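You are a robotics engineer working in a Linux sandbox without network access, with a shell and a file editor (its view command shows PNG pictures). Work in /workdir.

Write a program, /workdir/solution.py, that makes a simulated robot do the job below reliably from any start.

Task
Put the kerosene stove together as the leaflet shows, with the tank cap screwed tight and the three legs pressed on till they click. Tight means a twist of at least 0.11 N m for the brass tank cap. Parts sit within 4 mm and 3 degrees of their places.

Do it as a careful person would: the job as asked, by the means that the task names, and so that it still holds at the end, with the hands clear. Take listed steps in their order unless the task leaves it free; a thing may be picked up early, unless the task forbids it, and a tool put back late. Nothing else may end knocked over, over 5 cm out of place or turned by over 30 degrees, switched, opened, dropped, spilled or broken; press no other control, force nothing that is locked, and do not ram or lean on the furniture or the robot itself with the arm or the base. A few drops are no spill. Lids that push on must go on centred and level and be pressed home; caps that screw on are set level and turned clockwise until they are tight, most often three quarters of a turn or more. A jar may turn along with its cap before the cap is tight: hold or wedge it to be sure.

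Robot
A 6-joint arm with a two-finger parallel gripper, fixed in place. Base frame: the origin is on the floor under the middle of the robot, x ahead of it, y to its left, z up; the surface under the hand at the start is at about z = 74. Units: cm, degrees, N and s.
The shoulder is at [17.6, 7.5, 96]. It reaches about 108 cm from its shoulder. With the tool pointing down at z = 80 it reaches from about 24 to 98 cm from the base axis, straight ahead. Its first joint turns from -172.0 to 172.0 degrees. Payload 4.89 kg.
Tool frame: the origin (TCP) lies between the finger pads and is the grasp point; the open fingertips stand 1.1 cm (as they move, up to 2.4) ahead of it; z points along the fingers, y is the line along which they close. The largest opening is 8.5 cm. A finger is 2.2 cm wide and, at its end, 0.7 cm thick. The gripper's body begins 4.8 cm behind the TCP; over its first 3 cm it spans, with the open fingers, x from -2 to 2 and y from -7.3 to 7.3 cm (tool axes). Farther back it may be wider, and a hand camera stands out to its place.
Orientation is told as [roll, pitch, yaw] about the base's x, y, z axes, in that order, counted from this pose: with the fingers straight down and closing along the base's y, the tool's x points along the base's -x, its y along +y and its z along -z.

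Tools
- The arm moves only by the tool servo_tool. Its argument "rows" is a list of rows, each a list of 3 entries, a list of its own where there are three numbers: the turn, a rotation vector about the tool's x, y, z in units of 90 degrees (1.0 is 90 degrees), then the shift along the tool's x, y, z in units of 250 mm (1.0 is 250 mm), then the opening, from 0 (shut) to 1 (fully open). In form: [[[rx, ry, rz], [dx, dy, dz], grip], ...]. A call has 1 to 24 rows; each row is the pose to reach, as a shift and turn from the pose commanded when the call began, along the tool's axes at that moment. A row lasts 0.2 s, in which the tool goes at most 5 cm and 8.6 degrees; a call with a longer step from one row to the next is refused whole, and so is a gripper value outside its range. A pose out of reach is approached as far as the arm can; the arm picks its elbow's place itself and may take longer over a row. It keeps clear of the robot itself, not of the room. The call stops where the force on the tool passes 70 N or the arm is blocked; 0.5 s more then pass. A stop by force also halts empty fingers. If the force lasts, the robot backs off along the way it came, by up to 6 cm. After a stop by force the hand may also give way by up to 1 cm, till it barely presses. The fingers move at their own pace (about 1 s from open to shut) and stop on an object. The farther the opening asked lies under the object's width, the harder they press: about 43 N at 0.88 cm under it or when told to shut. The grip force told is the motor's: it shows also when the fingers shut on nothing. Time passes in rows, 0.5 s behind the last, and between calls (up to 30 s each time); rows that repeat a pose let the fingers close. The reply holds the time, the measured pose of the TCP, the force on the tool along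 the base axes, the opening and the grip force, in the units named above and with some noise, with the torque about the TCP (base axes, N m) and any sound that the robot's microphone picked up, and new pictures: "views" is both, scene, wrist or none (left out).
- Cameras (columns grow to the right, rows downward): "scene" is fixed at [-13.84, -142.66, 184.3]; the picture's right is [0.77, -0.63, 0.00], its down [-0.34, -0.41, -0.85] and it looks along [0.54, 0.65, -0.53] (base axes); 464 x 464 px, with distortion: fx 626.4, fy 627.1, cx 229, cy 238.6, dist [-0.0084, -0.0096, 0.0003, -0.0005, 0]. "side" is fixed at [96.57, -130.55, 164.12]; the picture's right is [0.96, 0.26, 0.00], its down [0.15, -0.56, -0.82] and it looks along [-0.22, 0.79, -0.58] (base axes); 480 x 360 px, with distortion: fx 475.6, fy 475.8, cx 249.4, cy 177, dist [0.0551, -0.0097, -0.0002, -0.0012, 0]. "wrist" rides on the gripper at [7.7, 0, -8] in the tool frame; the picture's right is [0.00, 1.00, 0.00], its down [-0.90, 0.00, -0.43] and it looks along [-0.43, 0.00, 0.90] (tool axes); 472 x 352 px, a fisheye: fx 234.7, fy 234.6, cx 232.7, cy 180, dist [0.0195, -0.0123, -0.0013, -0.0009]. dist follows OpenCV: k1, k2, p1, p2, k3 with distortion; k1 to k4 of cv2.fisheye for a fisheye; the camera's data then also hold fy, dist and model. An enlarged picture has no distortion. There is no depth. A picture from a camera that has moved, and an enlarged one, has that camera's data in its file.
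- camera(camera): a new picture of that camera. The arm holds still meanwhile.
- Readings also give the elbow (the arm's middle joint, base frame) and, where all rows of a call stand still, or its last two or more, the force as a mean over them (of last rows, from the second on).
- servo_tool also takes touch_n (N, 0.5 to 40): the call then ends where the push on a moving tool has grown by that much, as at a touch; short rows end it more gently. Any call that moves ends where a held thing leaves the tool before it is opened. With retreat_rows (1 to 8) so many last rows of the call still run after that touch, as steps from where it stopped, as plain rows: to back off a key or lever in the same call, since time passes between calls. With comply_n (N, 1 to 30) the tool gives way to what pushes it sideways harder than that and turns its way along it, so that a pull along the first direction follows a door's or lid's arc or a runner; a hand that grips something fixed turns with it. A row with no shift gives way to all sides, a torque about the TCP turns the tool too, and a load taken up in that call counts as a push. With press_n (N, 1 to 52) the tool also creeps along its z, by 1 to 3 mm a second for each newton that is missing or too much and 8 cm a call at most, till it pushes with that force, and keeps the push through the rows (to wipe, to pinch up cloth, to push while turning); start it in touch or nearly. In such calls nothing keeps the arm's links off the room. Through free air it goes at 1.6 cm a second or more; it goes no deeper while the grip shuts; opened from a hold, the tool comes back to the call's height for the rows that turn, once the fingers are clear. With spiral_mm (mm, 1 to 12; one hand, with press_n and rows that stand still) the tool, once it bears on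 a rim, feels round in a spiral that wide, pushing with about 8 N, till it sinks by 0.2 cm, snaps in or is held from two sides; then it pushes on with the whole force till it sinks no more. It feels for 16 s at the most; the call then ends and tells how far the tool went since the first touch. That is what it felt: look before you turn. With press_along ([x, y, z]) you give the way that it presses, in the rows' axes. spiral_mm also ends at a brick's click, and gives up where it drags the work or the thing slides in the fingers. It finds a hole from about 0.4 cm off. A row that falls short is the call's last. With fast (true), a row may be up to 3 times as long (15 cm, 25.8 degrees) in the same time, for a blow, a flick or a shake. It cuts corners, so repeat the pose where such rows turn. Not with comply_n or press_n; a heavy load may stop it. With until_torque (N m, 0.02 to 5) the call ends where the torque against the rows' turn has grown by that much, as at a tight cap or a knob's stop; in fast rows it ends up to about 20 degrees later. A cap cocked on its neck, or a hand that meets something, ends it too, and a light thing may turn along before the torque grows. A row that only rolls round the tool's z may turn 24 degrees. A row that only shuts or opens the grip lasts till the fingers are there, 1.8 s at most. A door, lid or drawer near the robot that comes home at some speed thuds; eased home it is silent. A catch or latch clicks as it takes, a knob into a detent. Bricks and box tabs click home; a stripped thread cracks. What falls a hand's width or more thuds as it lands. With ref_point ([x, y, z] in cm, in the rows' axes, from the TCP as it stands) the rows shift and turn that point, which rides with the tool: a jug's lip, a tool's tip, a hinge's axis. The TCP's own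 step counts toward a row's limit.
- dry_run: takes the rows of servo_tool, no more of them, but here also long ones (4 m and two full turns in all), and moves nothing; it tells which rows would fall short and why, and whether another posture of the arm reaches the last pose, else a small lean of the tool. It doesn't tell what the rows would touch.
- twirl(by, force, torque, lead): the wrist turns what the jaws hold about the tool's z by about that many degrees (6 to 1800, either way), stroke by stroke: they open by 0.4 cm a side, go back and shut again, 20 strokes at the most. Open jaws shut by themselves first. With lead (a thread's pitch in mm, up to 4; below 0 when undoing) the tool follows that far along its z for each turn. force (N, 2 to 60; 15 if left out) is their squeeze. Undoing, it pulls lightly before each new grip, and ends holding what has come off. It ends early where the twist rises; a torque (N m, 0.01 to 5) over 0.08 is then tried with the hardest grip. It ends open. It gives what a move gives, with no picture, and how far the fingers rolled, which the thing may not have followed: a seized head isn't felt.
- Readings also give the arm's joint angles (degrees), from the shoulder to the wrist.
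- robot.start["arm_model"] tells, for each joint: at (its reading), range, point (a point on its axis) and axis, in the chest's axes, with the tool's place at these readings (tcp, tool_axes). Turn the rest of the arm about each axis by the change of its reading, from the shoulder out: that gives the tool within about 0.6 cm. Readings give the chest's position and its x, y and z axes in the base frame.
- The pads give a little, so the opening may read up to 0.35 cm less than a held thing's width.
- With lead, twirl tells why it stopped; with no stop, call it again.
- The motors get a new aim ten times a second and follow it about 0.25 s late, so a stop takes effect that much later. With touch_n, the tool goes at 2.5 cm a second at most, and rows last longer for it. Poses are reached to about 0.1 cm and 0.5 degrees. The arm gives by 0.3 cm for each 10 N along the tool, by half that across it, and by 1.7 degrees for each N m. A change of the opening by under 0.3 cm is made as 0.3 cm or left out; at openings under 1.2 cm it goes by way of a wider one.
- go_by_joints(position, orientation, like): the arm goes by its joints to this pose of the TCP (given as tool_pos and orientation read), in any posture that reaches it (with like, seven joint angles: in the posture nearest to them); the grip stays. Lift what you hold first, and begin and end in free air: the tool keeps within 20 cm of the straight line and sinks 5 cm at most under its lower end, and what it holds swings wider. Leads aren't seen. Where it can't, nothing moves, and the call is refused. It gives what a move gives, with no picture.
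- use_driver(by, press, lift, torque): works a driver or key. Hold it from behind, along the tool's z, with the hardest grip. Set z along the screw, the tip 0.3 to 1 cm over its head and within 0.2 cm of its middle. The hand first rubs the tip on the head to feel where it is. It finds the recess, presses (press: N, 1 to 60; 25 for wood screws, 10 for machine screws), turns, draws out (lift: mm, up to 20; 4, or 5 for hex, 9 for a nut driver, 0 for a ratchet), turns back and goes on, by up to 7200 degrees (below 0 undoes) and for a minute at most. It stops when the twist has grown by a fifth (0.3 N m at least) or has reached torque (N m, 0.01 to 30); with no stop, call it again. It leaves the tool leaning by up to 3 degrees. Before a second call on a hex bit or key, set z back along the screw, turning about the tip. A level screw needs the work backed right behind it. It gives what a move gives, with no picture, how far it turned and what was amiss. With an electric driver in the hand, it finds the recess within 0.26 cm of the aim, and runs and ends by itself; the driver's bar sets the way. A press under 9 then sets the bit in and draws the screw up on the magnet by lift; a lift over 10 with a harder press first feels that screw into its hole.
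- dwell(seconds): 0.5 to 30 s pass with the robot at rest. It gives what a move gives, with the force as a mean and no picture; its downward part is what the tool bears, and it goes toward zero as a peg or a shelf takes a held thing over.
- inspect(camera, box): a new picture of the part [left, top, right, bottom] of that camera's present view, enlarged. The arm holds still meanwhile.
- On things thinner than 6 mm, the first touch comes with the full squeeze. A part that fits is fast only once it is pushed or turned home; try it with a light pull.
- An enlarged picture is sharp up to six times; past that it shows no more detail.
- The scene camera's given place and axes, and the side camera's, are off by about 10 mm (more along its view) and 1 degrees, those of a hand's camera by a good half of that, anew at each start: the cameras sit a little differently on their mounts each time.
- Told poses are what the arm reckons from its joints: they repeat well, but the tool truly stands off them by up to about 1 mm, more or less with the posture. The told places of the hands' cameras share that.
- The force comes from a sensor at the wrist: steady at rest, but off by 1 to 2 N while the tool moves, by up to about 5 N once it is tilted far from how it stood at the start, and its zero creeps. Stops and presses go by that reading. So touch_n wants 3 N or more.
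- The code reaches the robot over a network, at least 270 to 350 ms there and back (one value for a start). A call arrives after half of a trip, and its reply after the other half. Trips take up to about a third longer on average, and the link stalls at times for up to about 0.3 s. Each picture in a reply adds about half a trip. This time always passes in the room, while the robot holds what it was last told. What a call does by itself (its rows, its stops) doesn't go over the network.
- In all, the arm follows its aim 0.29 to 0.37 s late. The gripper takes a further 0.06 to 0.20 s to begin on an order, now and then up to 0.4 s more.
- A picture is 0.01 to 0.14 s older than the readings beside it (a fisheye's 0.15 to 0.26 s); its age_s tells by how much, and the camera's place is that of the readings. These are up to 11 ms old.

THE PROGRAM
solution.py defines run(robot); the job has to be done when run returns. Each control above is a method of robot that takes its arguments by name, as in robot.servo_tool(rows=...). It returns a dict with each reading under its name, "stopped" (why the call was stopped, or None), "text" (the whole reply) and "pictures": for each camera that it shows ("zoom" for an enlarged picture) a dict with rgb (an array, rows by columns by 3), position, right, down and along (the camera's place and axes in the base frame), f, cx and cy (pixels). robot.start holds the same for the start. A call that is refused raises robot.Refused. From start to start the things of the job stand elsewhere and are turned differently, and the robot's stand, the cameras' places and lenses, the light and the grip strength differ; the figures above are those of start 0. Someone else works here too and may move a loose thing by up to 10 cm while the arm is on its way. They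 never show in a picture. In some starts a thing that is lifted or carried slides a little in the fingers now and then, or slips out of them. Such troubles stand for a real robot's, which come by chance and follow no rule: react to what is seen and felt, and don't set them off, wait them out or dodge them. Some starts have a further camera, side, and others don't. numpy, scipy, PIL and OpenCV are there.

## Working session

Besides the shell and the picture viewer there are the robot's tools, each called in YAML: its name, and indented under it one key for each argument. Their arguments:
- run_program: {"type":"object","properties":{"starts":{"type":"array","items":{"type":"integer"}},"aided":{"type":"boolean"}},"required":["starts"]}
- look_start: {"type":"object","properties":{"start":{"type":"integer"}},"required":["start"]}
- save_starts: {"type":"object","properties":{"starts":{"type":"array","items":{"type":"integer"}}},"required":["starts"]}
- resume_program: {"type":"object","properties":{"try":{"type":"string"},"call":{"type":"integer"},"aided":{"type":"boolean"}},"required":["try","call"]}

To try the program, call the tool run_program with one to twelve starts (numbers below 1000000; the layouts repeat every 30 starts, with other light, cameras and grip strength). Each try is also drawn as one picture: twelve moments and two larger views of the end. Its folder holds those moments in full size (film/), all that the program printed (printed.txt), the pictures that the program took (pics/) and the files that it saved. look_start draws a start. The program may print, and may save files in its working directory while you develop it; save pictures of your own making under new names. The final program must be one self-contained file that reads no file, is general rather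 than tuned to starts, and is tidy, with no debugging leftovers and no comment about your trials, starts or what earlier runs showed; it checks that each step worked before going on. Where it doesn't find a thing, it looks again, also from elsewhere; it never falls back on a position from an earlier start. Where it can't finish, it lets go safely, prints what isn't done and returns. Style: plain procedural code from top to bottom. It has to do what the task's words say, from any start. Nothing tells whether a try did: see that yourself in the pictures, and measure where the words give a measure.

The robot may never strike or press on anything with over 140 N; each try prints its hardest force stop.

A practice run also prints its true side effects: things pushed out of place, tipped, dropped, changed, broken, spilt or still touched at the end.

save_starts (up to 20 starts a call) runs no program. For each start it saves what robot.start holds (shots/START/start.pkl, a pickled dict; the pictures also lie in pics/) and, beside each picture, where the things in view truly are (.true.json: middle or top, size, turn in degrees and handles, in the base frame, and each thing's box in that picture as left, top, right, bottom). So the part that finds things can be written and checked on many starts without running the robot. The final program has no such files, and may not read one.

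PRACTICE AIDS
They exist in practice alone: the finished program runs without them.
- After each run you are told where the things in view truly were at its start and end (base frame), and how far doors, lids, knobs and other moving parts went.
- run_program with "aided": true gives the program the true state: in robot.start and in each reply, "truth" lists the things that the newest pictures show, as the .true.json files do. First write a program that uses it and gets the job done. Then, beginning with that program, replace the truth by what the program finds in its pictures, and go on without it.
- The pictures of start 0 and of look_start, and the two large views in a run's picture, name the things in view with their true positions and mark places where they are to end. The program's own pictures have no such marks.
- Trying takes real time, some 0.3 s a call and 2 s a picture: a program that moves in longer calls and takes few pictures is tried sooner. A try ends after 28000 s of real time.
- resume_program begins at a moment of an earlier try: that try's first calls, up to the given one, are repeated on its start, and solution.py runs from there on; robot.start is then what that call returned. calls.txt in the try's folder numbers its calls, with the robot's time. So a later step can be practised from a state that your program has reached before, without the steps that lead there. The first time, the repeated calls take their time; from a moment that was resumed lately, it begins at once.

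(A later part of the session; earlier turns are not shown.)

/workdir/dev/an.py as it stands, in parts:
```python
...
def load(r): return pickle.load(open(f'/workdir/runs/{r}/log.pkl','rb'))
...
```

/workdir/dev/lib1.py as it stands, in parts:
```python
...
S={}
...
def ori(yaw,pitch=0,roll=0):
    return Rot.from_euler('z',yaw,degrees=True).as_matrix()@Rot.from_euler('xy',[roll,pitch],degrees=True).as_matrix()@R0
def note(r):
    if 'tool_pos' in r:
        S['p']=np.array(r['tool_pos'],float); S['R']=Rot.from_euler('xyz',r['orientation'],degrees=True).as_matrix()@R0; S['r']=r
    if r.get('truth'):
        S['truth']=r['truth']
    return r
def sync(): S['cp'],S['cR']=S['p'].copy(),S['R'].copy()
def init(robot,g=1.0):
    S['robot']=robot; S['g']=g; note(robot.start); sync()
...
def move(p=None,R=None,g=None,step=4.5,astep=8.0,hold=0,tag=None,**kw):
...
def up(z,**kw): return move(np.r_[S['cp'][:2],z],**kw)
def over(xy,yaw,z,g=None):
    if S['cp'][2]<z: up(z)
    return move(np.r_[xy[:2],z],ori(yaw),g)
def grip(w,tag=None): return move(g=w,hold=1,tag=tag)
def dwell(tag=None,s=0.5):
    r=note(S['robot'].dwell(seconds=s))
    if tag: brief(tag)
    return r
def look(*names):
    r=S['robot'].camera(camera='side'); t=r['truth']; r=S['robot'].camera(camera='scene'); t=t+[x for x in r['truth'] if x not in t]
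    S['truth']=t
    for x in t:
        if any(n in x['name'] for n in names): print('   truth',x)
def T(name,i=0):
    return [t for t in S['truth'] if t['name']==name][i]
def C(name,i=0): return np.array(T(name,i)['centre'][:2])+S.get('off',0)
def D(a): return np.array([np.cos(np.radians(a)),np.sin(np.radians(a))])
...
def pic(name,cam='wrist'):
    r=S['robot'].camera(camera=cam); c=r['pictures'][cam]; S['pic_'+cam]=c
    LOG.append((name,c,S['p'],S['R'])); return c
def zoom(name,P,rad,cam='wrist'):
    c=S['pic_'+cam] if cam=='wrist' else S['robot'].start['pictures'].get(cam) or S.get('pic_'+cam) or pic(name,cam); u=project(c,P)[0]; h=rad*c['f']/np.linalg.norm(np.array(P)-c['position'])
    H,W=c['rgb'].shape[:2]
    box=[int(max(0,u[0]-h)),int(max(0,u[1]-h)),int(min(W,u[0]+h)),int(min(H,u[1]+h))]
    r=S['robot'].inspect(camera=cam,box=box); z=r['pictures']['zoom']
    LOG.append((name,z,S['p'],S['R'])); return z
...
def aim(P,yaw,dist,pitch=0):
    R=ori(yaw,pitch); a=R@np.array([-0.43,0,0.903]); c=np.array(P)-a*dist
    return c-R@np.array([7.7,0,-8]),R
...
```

```bash
cd /workdir; cat dev/an.py; cat dev/m4.py; cat dev/sheet.py; cat shots/25/*wrist*.true.json 2>/dev/null | head -150; ls shots/25 shots/25/pics
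```

```text
import pickle,numpy as np,cv2,sys
from scipy.spatial.transform import Rotation as Rot
from scipy.optimize import least_squares
from scipy import ndimage as ndi
sys.path.insert(0,'/workdir/dev')
from sheet import sheet
def load(r): return pickle.load(open(f'/workdir/runs/{r}/log.pkl','rb'))
def axes(c):
    A=np.array([c['right'],c['down'],c['along']]).T
    u,_,v=np.linalg.svd(A); return u@v
def fix(c,he):
    c=dict(c); A=axes(c); c['position']=c['position']+A@he[:3]; A=A@Rot.from_rotvec(he[3:6],degrees=True).as_matrix()
    c['right'],c['down'],c['along']=A.T; return c
def project(c,P):
    q=(np.atleast_2d(P)-c['position'])@np.array([c['right'],c['down'],c['along']]).T
    if c.get('model')=='fisheye':
        r=np.hypot(q[:,0],q[:,1])+1e-9; t=np.arctan2(r,q[:,2]); k=c['dist']
        td=t*(1+k[0]*t**2+k[1]*t**4+k[2]*t**6+k[3]*t**8); x=q[:,0]/r*td; y=q[:,1]/r*td
    else:
        x=q[:,0]/q[:,2]; y=q[:,1]/q[:,2]
    return np.c_[x*c['f']+c['cx'],y*c.get('fy',c['f'])+c['cy']]
def ray(c,u):
    u=np.atleast_2d(u).astype(float)
    return np.c_[(u[:,0]-c['cx'])/c['f'],(u[:,1]-c['cy'])/c['f'],np.ones(len(u))]@np.array([c['right'],c['down'],c['along']])
def onplane(c,u,z):
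    d=ray(c,u); return c['position']+d*((z-c['position'][2])/d[:,2])[:,None]
def tri(obs):
    A=np.zeros((3,3));b=np.zeros(3)
    for c,u in obs:
        d=ray(c,u)[0]; d/=np.linalg.norm(d); M=np.eye(3)-np.outer(d,d); A+=M; b+=M@c['position']
    P=np.linalg.solve(A,b); return P,[np.round(project(c,P)[0]-u,1) for c,u in obs]
def circ(C,r,n=180):
    a=np.arange(n)*2*np.pi/n; return np.array(C)+r*np.c_[np.cos(a),np.sin(a),0*a]
def overlay(c,circles,s=2):
    im=cv2.resize(c['rgb'],None,fx=s,fy=s,interpolation=cv2.INTER_CUBIC)
    for C,r in circles:
        for u in project(c,circ(C,r,72)):
            u=(u+.5)*s-.5
            cv2.circle(im,(int(round(u[0]*16)),int(round(u[1]*16))),16,(255,0,255),-1,cv2.LINE_AA,4)
    return im
def radial(c,C,r0,r1,n=360,dr=0.01):
    rs=np.arange(r0,r1,dr); out=[]
    for r in rs:
        u=project(c,circ(C,r,n)); out.append(np.stack([ndi.map_coordinates(c['rgb'][...,k].astype(float),[u[:,1],u[:,0]],order=1) for k in range(3)],-1))
    return rs,np.array(out)
def smooth(c,s=0.8):
    if '_s' not in c: c['_s']=cv2.GaussianBlur(c['rgb'].astype(np.float32),(0,0),s)
    return c['_s']
def edges(c,P,Q,reach):
    "P model points, Q points a bit along tangent"
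    u=project(c,P); t=project(c,Q)-u; t/=np.linalg.norm(t,axis=1)[:,None]; n=np.c_[t[:,1],-t[:,0]]
    s=np.arange(-reach-1,reach+1.01,0.25)
    xy=(u[:,None]+s[None,:,None]*n[:,None]).astype(np.float32)
    prof=cv2.remap(smooth(c),xy[...,0],xy[...,1],cv2.INTER_CUBIC,borderMode=cv2.BORDER_REPLICATE)
    g=np.linalg.norm(prof[:,4:]-prof[:,:-4],axis=2); s=s[2:-2]
    k=np.argmax(g[:,1:-1],1)+1; i=np.arange(len(u))
    a,b,d=g[i,k-1],g[i,k],g[i,k+1]; ok=(b>=a)&(b>=d)&(b>6)&(u.min(1)>3)&(u.max(1)<468)
    off=s[k]+0.25*np.clip((a-d)/(2*(a-2*b+d)-1e-6),-.5,.5)
    return u+off[:,None]*n,n,ok
def arc(C,r,n=120,a0=0,a1=360):
    a=np.radians(a0+np.arange(n)*(a1-a0)/n); f=lambda a:np.array(C)+r*np.c_[np.cos(a),np.sin(a),0*a]
    return f(a),f(a+.01)
def fit(model,x0,reaches,prior=None):
    "model(x)-> list of (cam,P,Q)"
    x=np.array(x0,float)
    for reach in reaches:
        E=[edges(c,P,Q,reach) for c,P,Q in model(x)]
        def res(x):
            r=[(((project(c,P)-e)*n).sum(1))[ok] for (c,P,Q),(e,n,ok) in zip(model(x),E)]
            if prior: r.append(prior(x))
            return np.concatenate(r)
        s=least_squares(res,x,loss='cauchy',f_scale=max(0.4,reach/4)); x=s.x
    return x,np.median(abs(s.fun))
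def grads(c,s=0.7):
    if '_g' not in c:
        im=cv2.GaussianBlur(c['rgb'].astype(np.float32),(0,0),s)
        c['_g']=(cv2.Sobel(im,cv2.CV_32F,1,0,ksize=1)/2,cv2.Sobel(im,cv2.CV_32F,0,1,ksize=1)/2)
    return c['_g']
def rzmap(views,C,rs,zs,n=90):
    M=np.zeros((len(zs),len(rs)))
    a=np.arange(n)*2*np.pi/n
    for c in views:
        gx,gy=grads(c)
        for i,z in enumerate(zs):
            f=lambda a:np.stack([C[0]+rs[:,None]*np.cos(a),C[1]+rs[:,None]*np.sin(a),np.full((len(rs),n),z)],-1).reshape(-1,3)
            u=project(c,f(a)); t=project(c,f(a+.01))-u; t/=np.linalg.norm(t,axis=1)[:,None]
            U=u.reshape(len(rs),n,2).astype(np.float32); t=t.reshape(len(rs),n,2)
            g=cv2.remap(gx,U[...,0],U[...,1],1)*t[...,1:2]-cv2.remap(gy,U[...,0],U[...,1],1)*t[...,0:1]
            M[i]+=np.sqrt(np.linalg.norm(g,axis=2)).mean(1)
    return M/len(views)
def peaks(M,rs,zs,k=14):
    mx=(M==ndi.maximum_filter(M,7)); i,j=np.nonzero(mx); o=np.argsort(-M[i,j])[:k]
    return [(round(rs[j[q]],2),round(zs[i[q]],2),round(M[i[q],j[q]],2)) for q in o]
def showrz(M,rs,zs,sc=4):
    im=cv2.applyColorMap(np.uint8(np.clip((M-M.min())/(M.max()-M.min()),0,1)**1.5*255),cv2.COLORMAP_TURBO)[::-1,:,::-1]
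    return cv2.resize(im,None,fx=sc,fy=sc,interpolation=0)
from an import *
np.set_printoptions(suppress=True,legacy='1.25',linewidth=200)
A=load('005_start25');B=load('006_start25');Cc=load('010_start25')
views=[A[i][1] for i in (2,5,8,11)]+[B[i][1] for i in (15,21,27)]+[Cc[i][1] for i in range(1,26,2)]
for c in views: smooth(c)
x=np.load('he25.npy')
def model(x):
    out=[]
    for c in views:
        cc=fix(c,x); cc['cx']+=x[16]; cc['cy']+=x[17]; PQ=[]
        for a in np.radians(x[9]+36*np.arange(10)):
            PQ.append(arc([x[6]+x[10]*np.cos(a),x[7]+x[10]*np.sin(a),x[8]],x[11],12))
        PQ.append(arc([x[6],x[7],x[12]],x[13],120))
        PQ.append(arc([x[6],x[7],x[14]],x[15],60))
        out.append((cc,np.vstack([p for p,q in PQ]),np.vstack([q for p,q in PQ])))
    return out
s=0.95
x0=np.r_[x[:6]+[0,0,1.3,0,0,0],x[6:8],84.45,18,4.43*s,.29,84.2,7.17*s,84.2,3.12*s,0,0]
x,e=fit(model,x0,[4,3,2,1.5,1.5,1.5],lambda x:np.r_[x[:6]*.3,x[16:18]]);print(x.round(3),e)
np.save('he25b.npy',x)
for k,(c,P,Q) in enumerate(model(x)):
    e,n,ok=edges(c,P,Q,2); r=((project(c,P)-e)*n).sum(1); sh=np.linalg.lstsq(n[ok],r[ok],rcond=None)[0]
    print(k,np.median(abs(r[ok])).round(2),sh.round(2),(sh/c['f']*np.linalg.norm(c['position']-P[0])).round(3))
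import pickle,sys,cv2,numpy as np
def sheet(ims,out,cols=3,size=472,names=None):
    t=[]
    for k,i in enumerate(ims):
        s=size/max(i.shape[:2]); i=cv2.resize(i,None,fx=s,fy=s,interpolation=cv2.INTER_CUBIC if s>1 else cv2.INTER_AREA)
        c=np.zeros((size,size,3),np.uint8); c[:i.shape[0],:i.shape[1]]=i[:size,:size]
        if names: cv2.putText(c,str(names[k]),(4,16),0,0.5,(255,0,255),1)
        t.append(c)
    while len(t)%cols: t.append(t[0]*0)
    cv2.imwrite(out,np.vstack([np.hstack(t[r:r+cols]) for r in range(0,len(t),cols)])[...,::-1])
if __name__=='__main__':
    L=pickle.load(open(sys.argv[1],'rb'))
    idx=eval(sys.argv[2]) if len(sys.argv)>2 else range(len(L))
    print([(i,l[0]) for i,l in enumerate(L)])
    sheet([L[i][1]['rgb'] for i in idx],'/workdir/dev/t.png',int(sys.argv[3]) if len(sys.argv)>3 else 3,int(sys.argv[4]) if len(sys.argv)>4 else 472,[f'{i} {L[i][0]}' for i in idx])
shots/25:
pics
start.pkl

shots/25/pics:
000_scene.json
000_scene.png
000_scene.true.json
000_side.json
000_side.png
000_side.true.json
000_wrist.json
000_wrist.png
000_wrist.true.json
```

View /workdir/start0/pics/000_scene.png

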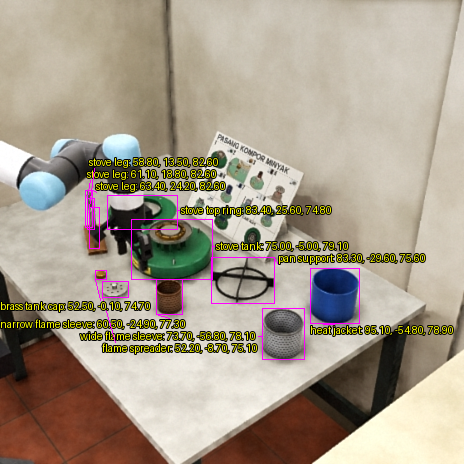

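```bash
cd /workdir; cat shots/25/pics/000_scene.true.json | python3 -c "
import json,sys
d=json.load(sys.stdin)
for t in (d if isinstance(d,list) else d.values()): print(t)
"; cat shots/25/pics/000_wrist.json; ls runs/012_start25 runs/012_start25/film; tail -30 runs/012_start25/printed.txt | cut -c1-300
```

```text
0.0
[{'name': 'stove tank', 'centre': [65.0, 5.0, 79.1], 'size': [25.0, 25.0, 10.2], 'yaw': -90.0, 'tilt': 0, 'foot_top_z': [74.0, 84.2], 'box': [142, 176, 253, 270]}, {'name': 'narrow flame sleeve', 'centre': [44.4, -25.2, 77.3], 'size': [7.2, 7.2, 6.6], 'yaw': 79.0, 'tilt': 0, 'foot_top_z': [74.0, 80.6], 'box': [329, 168, 363, 208]}, {'name': 'wide flame sleeve', 'centre': [47.5, -39.3, 78.1], 'size': [10.2, 10.2, 8.2], 'yaw': -171.0, 'tilt': 0, 'foot_top_z': [74.0, 82.2], 'box': [341, 128, 387, 178]}, {'name': 'heat jacket', 'centre': [72.8, -44.4, 78.9], 'size': [12.6, 12.6, 9.8], 'yaw': -8.0, 'tilt': 0, 'foot_top_z': [74.0, 83.8], 'box': [269, 82, 317, 137]}, {'name': 'flame spreader', 'centre': [40.3, -7.5, 75.1], 'size': [7.4, 7.4, 2.2], 'yaw': 104.0, 'tilt': 0, 'foot_top_z': [74.0, 76.2], 'box': [303, 233, 336, 258]}, {'name': 'stove top ring', 'centre': [64.1, 37.4, 74.8], 'size': [24.4, 24.4, 1.7], 'yaw': -82.0, 'tilt': 0, 'foot_top_z': [74.0, 75.7], 'box': [29, 275, 155, 380]}, {'name': 'pan support', 'centre': [74.0, -18.5, 75.6], 'size': [18.8, 18.8, 3.2], 'yaw': -45.0, 'tilt': 0, 'foot_top_z': [74.0, 77.2], 'box': [195, 135, 268, 189]}, {'name': 'brass tank cap', 'centre': [45.2, 45.1, 74.7], 'size': [2.9, 2.9, 1.5], 'yaw': 108.0, 'tilt': 0, 'foot_top_z': [74.0, 75.5], 'box': [121, 397, 139, 417]}, {'name': 'stove leg', 'centre': [43.2, 25.9, 82.6], 'size': [1.9, 1.9, 14.4], 'yaw': -100.0, 'tilt': 0, 'foot_top_z': [75.4, 89.8], 'box': [203, 287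, 216, 339]}, {'name': 'stove leg', 'centre': [42.2, 20.2, 82.6], 'size': [1.9, 1.9, 14.4], 'yaw': -100.0, 'tilt': 0, 'foot_top_z': [75.4, 89.8], 'box': [229, 270, 240, 323]}, {'name': 'stove leg', 'centre': [41.2, 14.5, 82.6], 'size': [1.9, 1.9, 14.4], 'yaw': -100.0, 'tilt': 0, 'foot_top_z': [75.4, 89.8], 'box': [253, 253, 263, 307]}, {'name': 'peg board', 'centre': [42.2, 20.2, 75.4], 'size': [17.0, 6.0, 2.8], 'yaw': -100.0, 'tilt': 0, 'foot_top_z': [74.0, 76.8], 'box': [191, 290, 277, 358]}, {'name': 'stove leaflet', 'centre': [95.0, 0.7, 87.3], 'size': [42.0, 19.3, 26.5], 'yaw': -90.0, 'tilt': 0, 'foot_top_z': [74.0, 100.5], 'box': [10, 39, 201, 231]}]
{"position": [48.1, 5.89, 111.28], "right": [0.0001, 1.0, 0.0026], "down": [0.902, -0.0012, 0.4318], "along": [0.4318, 0.0024, -0.902], "f": 234.7, "cx": 232.7, "cy": 180.0, "fy": 234.6, "dist": [0.0195, -0.0123, -0.0013, -0.0009], "model": "fisheye", "age_s": 0.214}runs/012_start25:
calls.txt
film
film.png
log.pkl
pics
printed.txt
solution.py

runs/012_start25/film:
00_0s.png
01_38s.png
02_104s.png
03_133s.png
04_167s.png
05_198s.png
06_242s.png
07_258s.png
08_287s.png
09_313s.png
10_343s.png
11_358s.png
at leg: t=321.3 p=[41.33, 14.66, 84.97] o=[0.0, 0.1, -10.0] F=[-0.8, -0.2, 2.6] T=[0.02, -0.11, 0.0] w=3.97 g=0.0 stopped in row 17: the force on the tool changed by as much as was asked; the commanded pose now lies on the row's line, as far along as the tool got {'stopped in row 17': "the force on 
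grip: t=323.6 p=[41.32, 14.67, 84.98] o=[0.0, 0.1, -10.0] F=[-0.8, -0.5, 0.8] T=[0.01, -0.12, -0.01] w=1.66 g=43.3 None {'mean force': [-0.82, 0.04, 0.78]}
lift: t=327.8 p=[41.27, 14.67, 88.24] o=[0.0, 0.1, -10.0] F=[-0.3, -0.3, -0.4] T=[0.04, -0.04, -0.02] w=1.66 g=42.7 None {}
held: t=329.1 p=[41.28, 14.67, 88.24] o=[0.0, 0.1, -10.0] F=[-0.7, -0.1, -0.3] T=[0.01, -0.09, -0.02] w=1.66 g=43.1 None {'mean force': [-0.59, -0.18, -0.36]}
   truth {'name': 'stove leg', 'centre': [75.9, 4.4, 86.2], 'size': [1.9, 1.9, 14.4], 'yaw': -90.0, 'tilt': 0, 'foot_top_z': [79.0, 93.4]}
   truth {'name': 'stove leg', 'centre': [60.0, 14.3, 86.2], 'size': [1.9, 1.9, 14.4], 'yaw': -150.0, 'tilt': 0, 'foot_top_z': [79.0, 93.4]}
   truth {'name': 'stove leg', 'centre': [41.2, 14.6, 85.8], 'size': [1.9, 1.9, 14.4], 'yaw': -100.0, 'tilt': 0, 'foot_top_z': [78.6, 93.0]}
   truth {'name': 'peg board', 'centre': [42.3, 20.3, 75.4], 'size': [17.0, 6.0, 2.8], 'yaw': -100.0, 'tilt': 0, 'foot_top_z': [74.0, 76.8]}
   truth {'name': 'stove leg', 'centre': [75.9, 4.4, 86.2], 'size': [1.9, 1.9, 14.4], 'yaw': -90.0, 'tilt': 0, 'foot_top_z': [79.0, 93.4]}
   truth {'name': 'stove leg', 'centre': [60.0, 14.3, 86.2], 'size': [1.9, 1.9, 14.4], 'yaw': -150.0, 'tilt': 0, 'foot_top_z': [79.0, 93.4]}
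   truth {'name': 'stove leg', 'centre': [59.4, -4.3, 89.3], 'size': [1.9, 1.9, 14.4], 'yaw': -31.0, 'tilt': 0, 'foot_top_z': [82.1, 96.5]}
touch expect 89.39999999999999: t=342.0 p=[59.41, -4.32, 88.9] o=[0.0, 0.1, 59.8] F=[-0.9, -0.2, 0.4] T=[0.03, -0.13, 0.01] w=1.66 g=43.2 None {}
   truth {'name': 'stove leg', 'centre': [75.9, 4.4, 86.2], 'size': [1.9, 1.9, 14.4], 'yaw': -90.0, 'tilt': 0, 'foot_top_z': [79.0, 93.4]}
   truth {'name': 'stove leg', 'centre': [60.0, 14.3, 86.2], 'size': [1.9, 1.9, 14.4], 'yaw': -150.0, 'tilt': 0, 'foot_top_z': [79.0, 93.4]}
   truth {'name': 'stove leg', 'centre': [59.4, -4.3, 86.5], 'size': [1.9, 1.9, 14.4], 'yaw': -31.0, 'tilt': 0, 'foot_top_z': [79.3, 93.7]}
press10: t=344.8 p=[59.4, -4.31, 88.73] o=[0.0, 0.1, 59.8] F=[-2.0, -0.1, 9.6] T=[0.08, -0.08, 0.01] w=1.66 g=42.9 None {'mean force': [-1.86, -0.03, 7.77]}
press20: t=346.7 p=[59.41, -4.3, 88.72] o=[-0.1, 0.2, 59.8] F=[-3.1, -0.3, 19.0] T=[0.07, 0.05, 0.0] w=1.66 g=42.6 None {'mean force': [-3.08, -0.18, 17.74]}
press30: t=348.6 p=[59.42, -4.4, 88.62] o=[0.0, -0.1, 59.8] F=[-5.0, -1.3, 28.3] T=[0.28, 0.12, 0.0] w=1.66 g=42.8 None {'mean force': [-4.57, -0.51, 26.81], 'heard': 'snap'}
press45: t=350.5 p=[59.45, -4.43, 88.62] o=[-0.3, -0.1, 59.8] F=[-9.5, 0.2, 42.6] T=[0.23, 0.09, -0.01] w=1.66 g=43.5 None {'mean force': [-8.58, -0.07, 41.53]}
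   truth {'name': 'stove tank', 'centre': [65.1, 4.8, 79.1], 'size': [25.0, 25.0, 10.2], 'yaw': -92.0, 'tilt': 0, 'foot_top_z': [74.0, 84.2]}
   truth {'name': 'brass tank cap', 'centre': [54.8, 3.3, 81.2], 'size': [2.9, 2.9, 1.5], 'yaw': -149.0, 'tilt': 0, 'foot_top_z': [80.4, 81.9]}
   truth {'name': 'stove leg', 'centre': [75.9, 4.5, 86.2], 'size': [1.9, 1.9, 14.4], 'yaw': -90.0, 'tilt': 0, 'foot_top_z': [79.0, 93.4]}
   truth {'name': 'stove leg', 'centre': [60.0, 14.3, 86.2], 'size': [1.9, 1.9, 14.4], 'yaw': -150.0, 'tilt': 0, 'foot_top_z': [79.0, 93.4]}
   truth {'name': 'stove leg', 'centre': [59.4, -4.4, 86.2], 'size': [1.9, 1.9, 14.4], 'yaw': -31.0, 'tilt': 0, 'foot_top_z': [79.0, 93.4]}
open: t=354.1 p=[59.54, -4.46, 88.62] o=[-0.6, -0.1, 59.9] F=[-0.9, -0.4, 0.1] T=[0.04, -0.14, 0.0] w=3.97 g=0.1 None {'mean force': [-1.0, -0.4, 0.14]}
   truth {'name': 'stove tank', 'centre': [65.1, 4.8, 79.1], 'size': [25.0, 25.0, 10.2], 'yaw': -92.0, 'tilt': 0, 'foot_top_z': [74.0, 84.2]}
   truth {'name': 'brass tank cap', 'centre': [54.8, 3.2, 81.2], 'size': [2.9, 2.9, 1.5], 'yaw': -149.0, 'tilt': 0, 'foot_top_z': [80.4, 81.9]}
   truth {'name': 'stove leg', 'centre': [75.9, 4.5, 86.2], 'size': [1.9, 1.9, 14.4], 'yaw': -90.0, 'tilt': 0, 'foot_top_z': [79.0, 93.4]}
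   truth {'name': 'stove leg', 'centre': [60.0, 14.3, 86.2], 'size': [1.9, 1.9, 14.4], 'yaw': -150.0, 'tilt': 0, 'foot_top_z': [79.0, 93.4]}
   truth {'name': 'stove leg', 'centre': [59.5, -4.4, 86.2], 'size': [1.9, 1.9, 14.4], 'yaw': -30.0, 'tilt': 0, 'foot_top_z': [79.0, 93.4]}
```

```bash
cd /workdir; tail -3 runs/012_start25/calls.txt | cut -c1-200; head -3 runs/012_start25/calls.txt | cut -c1-200; wc -l runs/012_start25/calls.txt
cat > dev/e9.py <<'EOF'
def main(robot):
    init(robot,4/8.5); S['off']=np.array([0.05,0.1])
    look('ring','pan','tank')
    tank=C('stove tank'); ty=T('stove tank')['yaw']+90
    c=C('stove top ring'); ry=T('stove top ring')['yaw']
    p,R=aim(np.r_[c,74.3],0,30); move(p,R); pic('ring'); zoom('ring',np.r_[c,74.3],13)
    p,R=aim(np.r_[c,74.3],0,30,-25); move(p,R); pic('ring'); zoom('ring',np.r_[c,74.3],13)
    # grip at collar
    g=c+6.9*D(-90)
    over(g,0,90,1.6); up(79.5); up(77.2,step=0.3,touch_n=5,tag='at ring'); grip(0,'grip'); look('ring'); pic('ring'); up(80,step=0.5,tag='lift'); dwell('held'); look('ring'); pic('ring')
    up(90); dwell('held'); look('ring'); pic('ring'); zoom('ring',np.r_[c,88],13,'scene')
    up(77.3,step=0.5,touch_n=5,tag='down');grip(1.6);up(90); look('ring')
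EOF
cat dev/lib1.py dev/e9.py > solution.py
```

```text
217 356.9 s camera
218 357.3 s camera
219 357.8 s inspect
1 3.6 s servo_tool
2 6.4 s servo_tool
3 7.5 s servo_tool
219 runs/012_start25/calls.txt
```

resume_program:
  try: "012_start25"
  call: 219
  aided: true

```text
start 25: the program ran to its end; ended at 397 s after 34 calls; force stops 0; side effects: none; picture: runs/013_start25/film.png
truly, at the start (base frame, cm): stove tank middle [65.0, 5.0, 79.1], turned -90.0 degrees; narrow flame sleeve middle [44.4, -25.2, 77.3], turned 79.0 degrees; wide flame sleeve middle [47.5, -39.3, 78.1], turned -171.0 degrees; heat jacket middle [72.8, -44.4, 78.9], turned -8.0 degrees; flame spreader middle [40.3, -7.5, 75.1], turned 104.0 degrees; stove top ring middle [64.1, 37.4, 74.8], turned -82.0 degrees; pan support middle [74.0, -18.5, 75.6], turned -45.0 degrees; brass tank cap middle [45.2, 45.1, 74.7], turned 108.0 degrees; stove leg middle [43.2, 25.9, 82.6], turned -100.0 degrees; stove leg middle [42.2, 20.2, 82.6], turned -100.0 degrees; stove leg middle [41.2, 14.5, 82.6], turned -100.0 degrees; peg board middle [42.2, 20.2, 75.4], turned -100.0 degrees; stove leaflet middle [95.0, 0.7, 87.3], turned -90.0 degrees
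truly, at the end (base frame, cm): stove tank middle [65.1, 4.8, 79.1], turned -92.0 degrees; wide flame sleeve middle [65.2, 4.9, 87.5], turned -171.0 degrees; heat jacket middle [65.2, 4.9, 88.3], turned -8.0 degrees; flame spreader middle [65.1, 4.8, 90.5], turned 104.0 degrees; stove top ring middle [64.2, 37.6, 74.8], turned -83.0 degrees; pan support middle [74.0, -18.5, 75.6], turned -45.0 degrees; brass tank cap middle [54.8, 3.2, 81.2], turned -149.0 degrees; stove leg middle [75.9, 4.5, 86.2], turned -90.0 degrees; stove leg middle [60.0, 14.3, 86.2], turned -150.0 degrees; stove leg middle [59.5, -4.4, 86.2], turned -30.0 degrees; peg board middle [42.3, 20.3, 75.4], turned -100.0 degrees; stove leaflet middle [95.0, 0.7, 87.3], turned -90.0 degrees
   truth {'name': 'stove tank', 'centre': [65.1, 4.8, 79.1], 'size': [25.0, 25.0, 10.2], 'yaw': -92.0, 'tilt': 0, 'foot_top_z': [74.0, 84.2]}
   truth {'name': 'stove top ring', 'centre': [64.1, 37.4, 74.8], 'size': [24.4, 24.4, 1.7], 'yaw': -82.0, 'tilt': 0, 'foot_top_z': [74.0, 75.7]}
   truth {'name': 'pan support', 'centre': [74.0, -18.5, 75.6], 'size': [18.8, 18.8, 3.2], 'yaw': -45.0, 'tilt': 0, 'foot_top_z': [74.0, 77.2]}
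   truth {'name': 'brass tank cap', 'centre': [54.8, 3.2, 81.2], 'size': [2.9, 2.9, 1.5], 'yaw': -149.0, 'tilt': 0, 'foot_top_z': [80.4, 81.9]}
at ring: t=373.6 p=[64.3, 30.61, 77.24] o=[0.1, -0.1, 0.0] F=[-0.4, -0.1, 1.3] T=[0.0, -0.06, 0.0] w=1.57 g=0.1 None {}
grip: t=375.3 p=[64.3, 30.6, 77.26] o=[0.0, -0.1, 0.1] F=[-0.9, -0.1, 1.2] T=[-0.08, -0.09, 0.07] w=0.35 g=39.7 None {'mean force': [-0.76, -0.16, 1.22]}
   truth {'name': 'stove top ring', 'centre': [64.2, 37.5, 74.8], 'size': [24.4, 24.4, 1.7], 'yaw': -83.0, 'tilt': 0, 'foot_top_z': [74.0, 75.7]}
lift: t=378.7 p=[64.22, 30.64, 80.04] o=[-0.2, -0.1, 0.0] F=[-0.6, -0.3, -2.3] T=[-0.13, -0.1, 0.0] w=0.35 g=40.0 None {}
held: t=380.0 p=[64.22, 30.64, 80.04] o=[-0.2, -0.1, 0.0] F=[-0.6, -0.3, -2.4] T=[-0.12, -0.08, 0.0] w=0.35 g=39.7 None {'mean force': [-0.69, -0.48, -2.36]}
   truth {'name': 'stove top ring', 'centre': [64.1, 37.6, 77.4], 'size': [24.4, 24.4, 1.7], 'yaw': -83.0, 'tilt': 2, 'foot_top_z': [76.1, 78.7]}
held: t=384.1 p=[64.24, 30.6, 90.08] o=[-0.2, -0.1, 0.0] F=[-0.7, -0.2, -2.1] T=[-0.14, -0.11, -0.02] w=0.35 g=39.4 None {'mean force': [-0.51, -0.28, -2.02]}
   truth {'name': 'stove top ring', 'centre': [64.2, 37.5, 87.4], 'size': [24.4, 24.4, 1.7], 'yaw': -83.0, 'tilt': 2, 'foot_top_z': [86.1, 88.7]}
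down: t=391.9 p=[64.27, 30.56, 78.27] o=[-0.2, -0.1, 0.0] F=[-0.8, -0.5, -1.4] T=[-0.09, -0.13, 0.02] w=0.35 g=39.8 None {}
down: t=393.2 p=[64.23, 30.64, 77.38] o=[0.1, 0.0, -0.1] F=[-0.8, -0.3, -0.9] T=[-0.04, -0.1, 0.02] w=0.35 g=40.5 None {}
   truth {'name': 'stove top ring', 'centre': [64.2, 37.6, 74.8], 'size': [24.4, 24.4, 1.7], 'yaw': -83.0, 'tilt': 0, 'foot_top_z': [74.0, 75.7]}
```

```bash
cd /workdir; python3 dev/sheet.py runs/013_start25/log.pkl "range(8)" 3 472
```

```text
[(0, 'ring'), (1, 'ring'), (2, 'ring'), (3, 'ring'), (4, 'ring'), (5, 'ring'), (6, 'ring'), (7, 'ring'), (8, 'ring')]
```

View /workdir/dev/t.png

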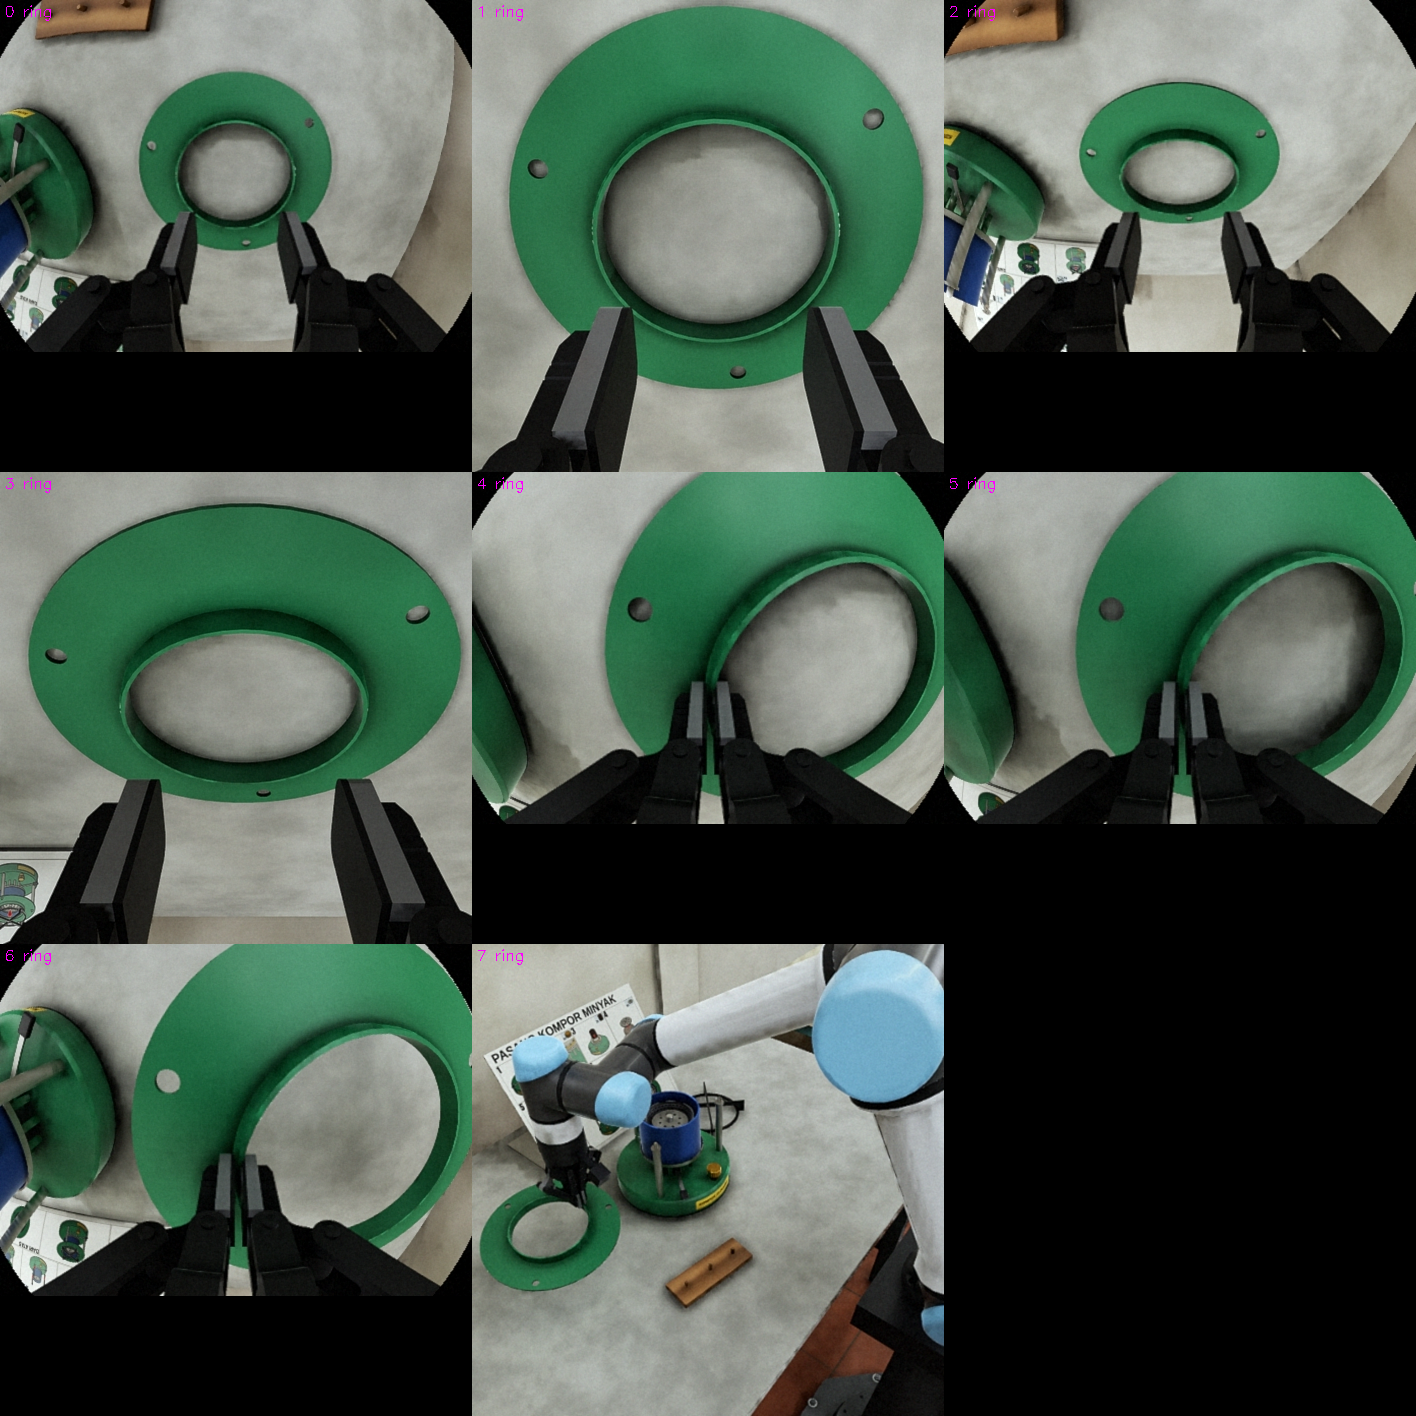

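```bash
cd /workdir; cat > dev/e9.py <<'EOF'
def main(robot):
    init(robot,4/8.5); S['off']=np.array([0.05,0.1])
    look('ring','pan','tank')
    tank=C('stove tank'); ty=T('stove tank')['yaw']+90
    for yaw,pitch in ((0,0),(60,0),(-60,0)):
        p,R=aim(np.r_[tank,93],yaw,22,pitch); move(p,R); pic('pins'); zoom('pins',np.r_[tank,93],12)
    c=C('stove top ring'); ry=T('stove top ring')['yaw']+90
    g=c+6.8*D(-90)
    over(g,0,106,1.6); up(79.5); up(77.2,step=0.3,touch_n=5,tag='at ring'); grip(0,'grip'); look('ring'); up(80,step=0.5,tag='lift'); dwell('held'); look('ring')
    up(102); dwell('held'); look('ring')
    c=C('stove top ring'); ry=T('stove top ring')['yaw']+90
    rel=c-S['cp'][:2]; turn=ty-ry
    Rz=Rot.from_euler('z',turn,degrees=True).as_matrix()
    R=Rz@Rot.from_euler('x',2,degrees=True).as_matrix()@ori(0)
    xy=tank-(Rz@np.r_[rel,0])[:2]
    move(np.r_[xy,102],R); look('ring'); up(97.5); look('ring'); pic('ring'); zoom('ring',np.r_[tank,93],13,'scene')
    up(95.0,step=0.15,touch_n=3,tag='touch'); look('ring','jacket','tank'); pic('ring'); dwell('there'); 
    up(S['cp'][2]+0.15); grip(1.4,'open'); look('ring','jacket'); up(108); look('ring','jacket','tank')
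    p,R=aim(np.r_[tank,93],0,24,0); move(p,R); pic('ring on'); zoom('ring on',np.r_[tank,93],13)
    c=C('pan support'); py=T('pan support')['yaw']
    over(c,py,108,3)
    p,R=aim(np.r_[c,75],py,30,0); move(p,R); pic('pan'); zoom('pan',np.r_[c,75],10)
EOF
cat dev/lib1.py dev/e9.py > solution.py
```

```text
(no output)
```

resume_program:
  try: "012_start25"
  call: 219
  aided: true

```text
start 25: the program ran to its end; ended at 419 s after 55 calls; force stops 0; side effects: none; picture: runs/014_start25/film.png
truly, at the start (base frame, cm): stove tank middle [65.0, 5.0, 79.1], turned -90.0 degrees; narrow flame sleeve middle [44.4, -25.2, 77.3], turned 79.0 degrees; wide flame sleeve middle [47.5, -39.3, 78.1], turned -171.0 degrees; heat jacket middle [72.8, -44.4, 78.9], turned -8.0 degrees; flame spreader middle [40.3, -7.5, 75.1], turned 104.0 degrees; stove top ring middle [64.1, 37.4, 74.8], turned -82.0 degrees; pan support middle [74.0, -18.5, 75.6], turned -45.0 degrees; brass tank cap middle [45.2, 45.1, 74.7], turned 108.0 degrees; stove leg middle [43.2, 25.9, 82.6], turned -100.0 degrees; stove leg middle [42.2, 20.2, 82.6], turned -100.0 degrees; stove leg middle [41.2, 14.5, 82.6], turned -100.0 degrees; peg board middle [42.2, 20.2, 75.4], turned -100.0 degrees; stove leaflet middle [95.0, 0.7, 87.3], turned -90.0 degrees
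truly, at the end (base frame, cm): stove tank middle [65.1, 4.8, 79.1], turned -92.0 degrees; wide flame sleeve middle [65.2, 4.9, 87.5], turned -171.0 degrees; heat jacket middle [65.2, 4.9, 88.3], turned -8.0 degrees; flame spreader middle [65.1, 4.8, 90.5], turned 104.0 degrees; stove top ring middle [65.2, 4.9, 93.1], turned -92.0 degrees; pan support middle [74.0, -18.5, 75.6], turned -45.0 degrees; brass tank cap middle [54.8, 3.2, 81.2], turned -149.0 degrees; stove leg middle [75.9, 4.5, 86.2], turned -90.0 degrees; stove leg middle [60.0, 14.3, 86.2], turned -150.0 degrees; stove leg middle [59.5, -4.4, 86.2], turned -30.0 degrees; stove leaflet middle [95.0, 0.7, 87.3], turned -90.0 degrees
2.0, 'tilt': 1, 'foot_top_z': [98.5, 100.6]}
   truth {'name': 'stove top ring', 'centre': [65.1, 5.0, 95.1], 'size': [24.4, 24.4, 1.7], 'yaw': -92.0, 'tilt': 1, 'foot_top_z': [94.1, 96.1]}
   truth {'name': 'stove top ring', 'centre': [65.1, 5.0, 95.0], 'size': [24.4, 24.4, 1.7], 'yaw': -92.0, 'tilt': 1, 'foot_top_z': [94.0, 96.1]}
touch: t=401.4 p=[64.12, -1.98, 95.63] o=[1.9, 0.0, -9.0] F=[-0.4, -0.6, -1.5] T=[-0.15, -0.01, -0.03] w=0.35 g=40.0 stopped in row 16: the force on the tool changed by as much as was asked; the commanded pose now lies on the row's line, as far along as the tool got {'stopped in row 16': "the force on the tool changed by as much as was asked; the commanded pose now lies on the row's line, as far along as the tool got"}
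   truth {'name': 'stove tank', 'centre': [65.1, 4.8, 79.1], 'size': [25.0, 25.0, 10.2], 'yaw': -92.0, 'tilt': 0, 'foot_top_z': [74.0, 84.2]}
   truth {'name': 'heat jacket', 'centre': [65.2, 4.9, 88.3], 'size': [12.6, 12.6, 9.8], 'yaw': -8.0, 'tilt': 0, 'foot_top_z': [83.4, 93.2]}
   truth {'name': 'stove top ring', 'centre': [65.1, 4.9, 93.3], 'size': [24.4, 24.4, 1.7], 'yaw': -92.0, 'tilt': 1, 'foot_top_z': [92.1, 94.5]}
   truth {'name': 'brass tank cap', 'centre': [54.8, 3.2, 81.2], 'size': [2.9, 2.9, 1.5], 'yaw': -149.0, 'tilt': 0, 'foot_top_z': [80.4, 81.9]}
there: t=404.0 p=[64.13, -1.99, 95.65] o=[1.9, -0.1, -9.0] F=[-0.7, -0.5, -1.6] T=[-0.15, -0.07, -0.02] w=0.35 g=40.3 None {'mean force': [-0.7, -0.31, -1.63]}
open: t=407.5 p=[64.13, -2.0, 95.79] o=[1.9, -0.1, -8.9] F=[-0.7, -0.3, 0.9] T=[0.03, -0.11, -0.02] w=1.41 g=0.0 None {'mean force': [-0.8, -0.5, 0.3]}
   truth {'name': 'heat jacket', 'centre': [65.2, 4.9, 88.3], 'size': [12.6, 12.6, 9.8], 'yaw': -8.0, 'tilt': 0, 'foot_top_z': [83.4, 93.2]}
   truth {'name': 'stove top ring', 'centre': [65.2, 4.9, 93.1], 'size': [24.4, 24.4, 1.7], 'yaw': -92.0, 'tilt': 0, 'foot_top_z': [92.2, 93.9]}
   truth {'name': 'stove tank', 'centre': [65.1, 4.8, 79.1], 'size': [25.0, 25.0, 10.2], 'yaw': -92.0, 'tilt': 0, 'foot_top_z': [74.0, 84.2]}
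   truth {'name': 'heat jacket', 'centre': [65.2, 4.9, 88.3], 'size': [12.6, 12.6, 9.8], 'yaw': -8.0, 'tilt': 0, 'foot_top_z': [83.4, 93.2]}
   truth {'name': 'stove top ring', 'centre': [65.2, 4.9, 93.1], 'size': [24.4, 24.4, 1.7], 'yaw': -92.0, 'tilt': 0, 'foot_top_z': [92.2, 93.9]}
   truth {'name': 'brass tank cap', 'centre': [54.8, 3.2, 81.2], 'size': [2.9, 2.9, 1.5], 'yaw': -149.0, 'tilt': 0, 'foot_top_z': [80.4, 81.9]}
```

```bash
cd /workdir; python3 dev/sheet.py runs/014_start25/log.pkl "[1,3,5,6,7,8,9,10,12]" 3 472
```

```text
[(0, 'pins'), (1, 'pins'), (2, 'pins'), (3, 'pins'), (4, 'pins'), (5, 'pins'), (6, 'ring'), (7, 'ring'), (8, 'ring'), (9, 'ring'), (10, 'ring on'), (11, 'ring on'), (12, 'pan'), (13, 'pan')]
```

View /workdir/dev/t.png

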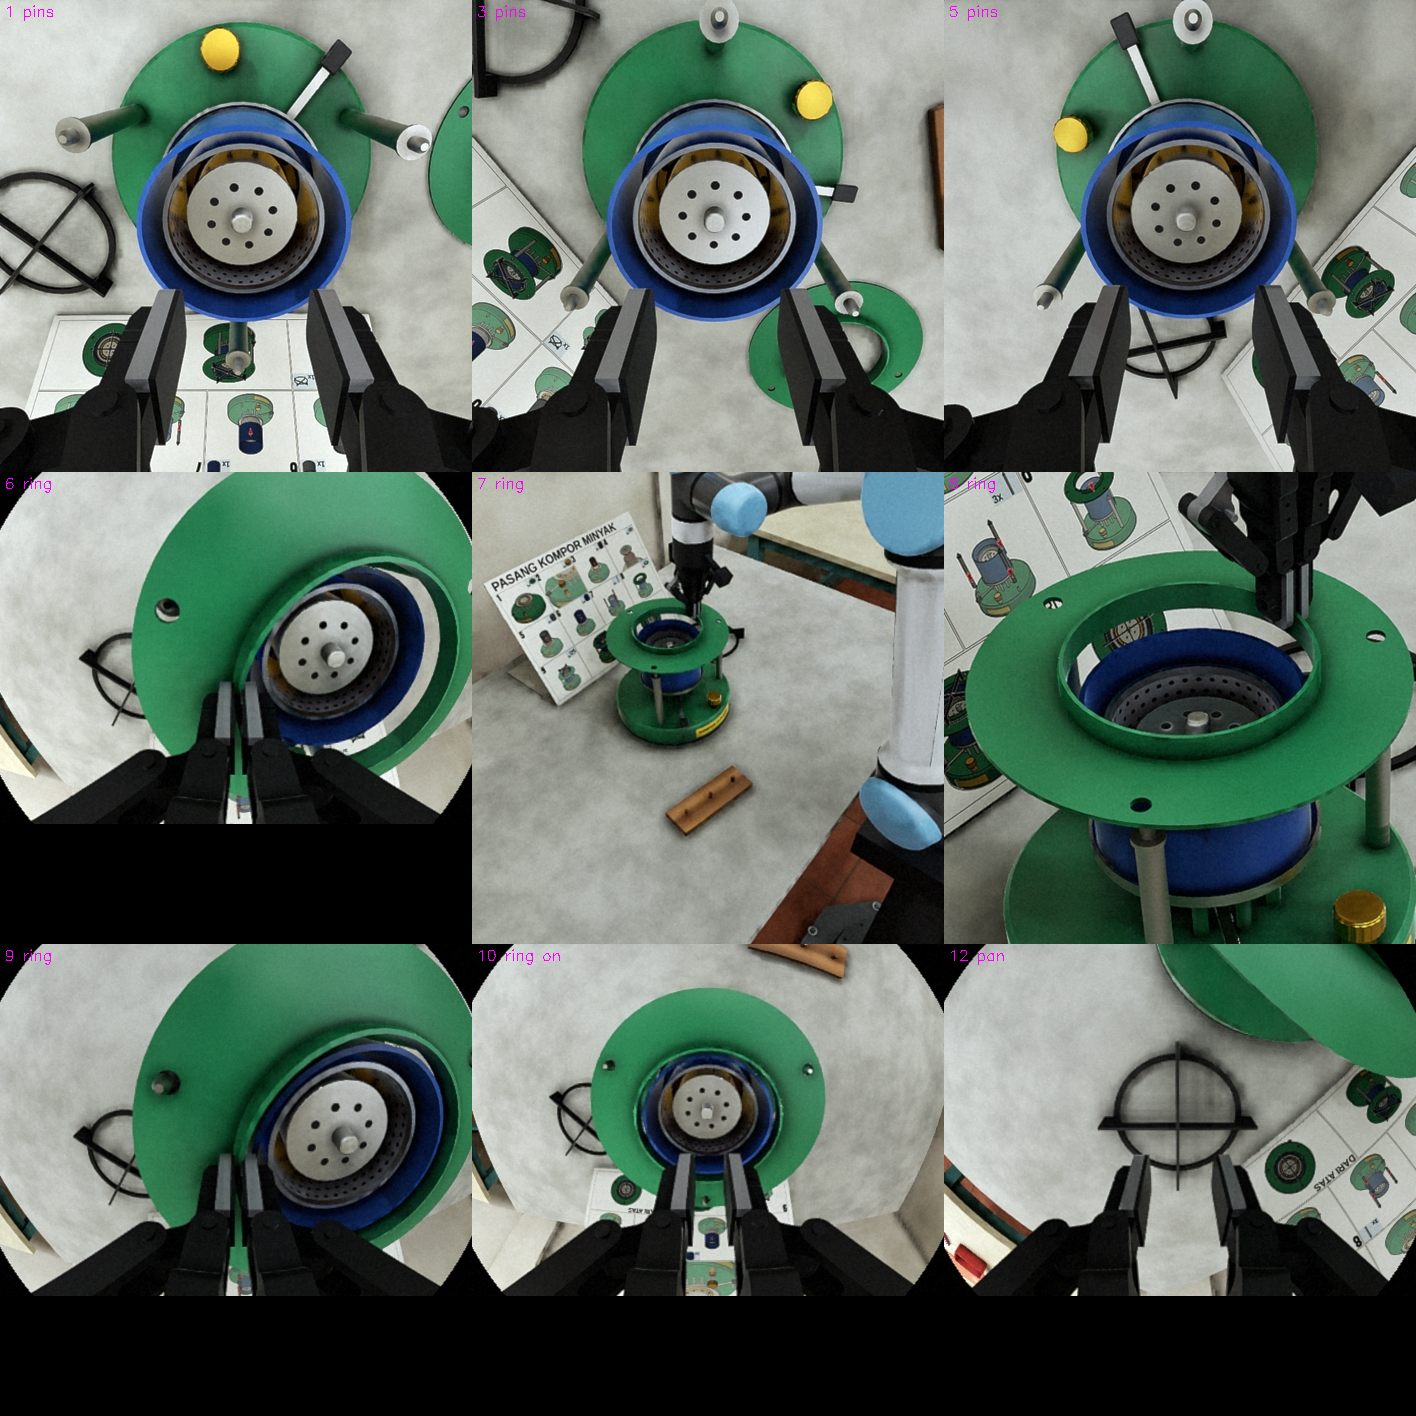

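```bash
cd /workdir; wc -l runs/014_start25/calls.txt; cat > dev/e10.py <<'EOF'
def main(robot):
    init(robot,3/8.5); S['off']=np.array([0.05,0.1])
    robot.start.update(pictures={})
    note(robot.dwell(seconds=0.5)); sync()
    look('ring','pan','tank')
    tank=C('stove tank'); ty=T('stove tank')['yaw']+90
    c=C('pan support'); py=T('pan support')['yaw']
    yaw=py+45
    over(c+[0.2,0.1],yaw+3,104,4.5); up(81); up(77.4,step=0.4,touch_n=5,tag='at pan'); pic('pan'); grip(0,'grip'); look('pan'); pic('pan'); up(80,step=0.5,tag='lift'); dwell('held'); look('pan')
    up(102); dwell('held'); look('pan');  pic('pan'); zoom('pan',np.r_[c,100],9)
    c=C('pan support'); py=T('pan support')['yaw']
    rel=c-S['cp'][:2]; turn=(ty-py+45)%90-45; print(rel,turn)
    Rz=Rot.from_euler('z',turn,degrees=True).as_matrix()
    R=Rz@S['cR']
    xy=tank-(Rz@np.r_[rel,0])[:2]
    move(np.r_[xy,102],R); look('pan'); up(98.3); look('pan'); pic('pan'); pic('s','scene'); zoom('pan',np.r_[tank,93],13,'scene')
    up(95.0,step=0.15,touch_n=3,tag='touch'); look('ring','pan','tank'); pic('pan'); dwell('there'); 
    grip(4,'open'); look('ring','pan'); up(108); look('ring','pan','tank')
    p,R=aim(np.r_[tank,93],0,24,0); move(p,R); pic('pan on'); zoom('pan on',np.r_[tank,93],13); zoom('pan',np.r_[tank,93],13,'scene')
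EOF
cat dev/lib1.py dev/e10.py > solution.py
```

```text
274 runs/014_start25/calls.txt
```

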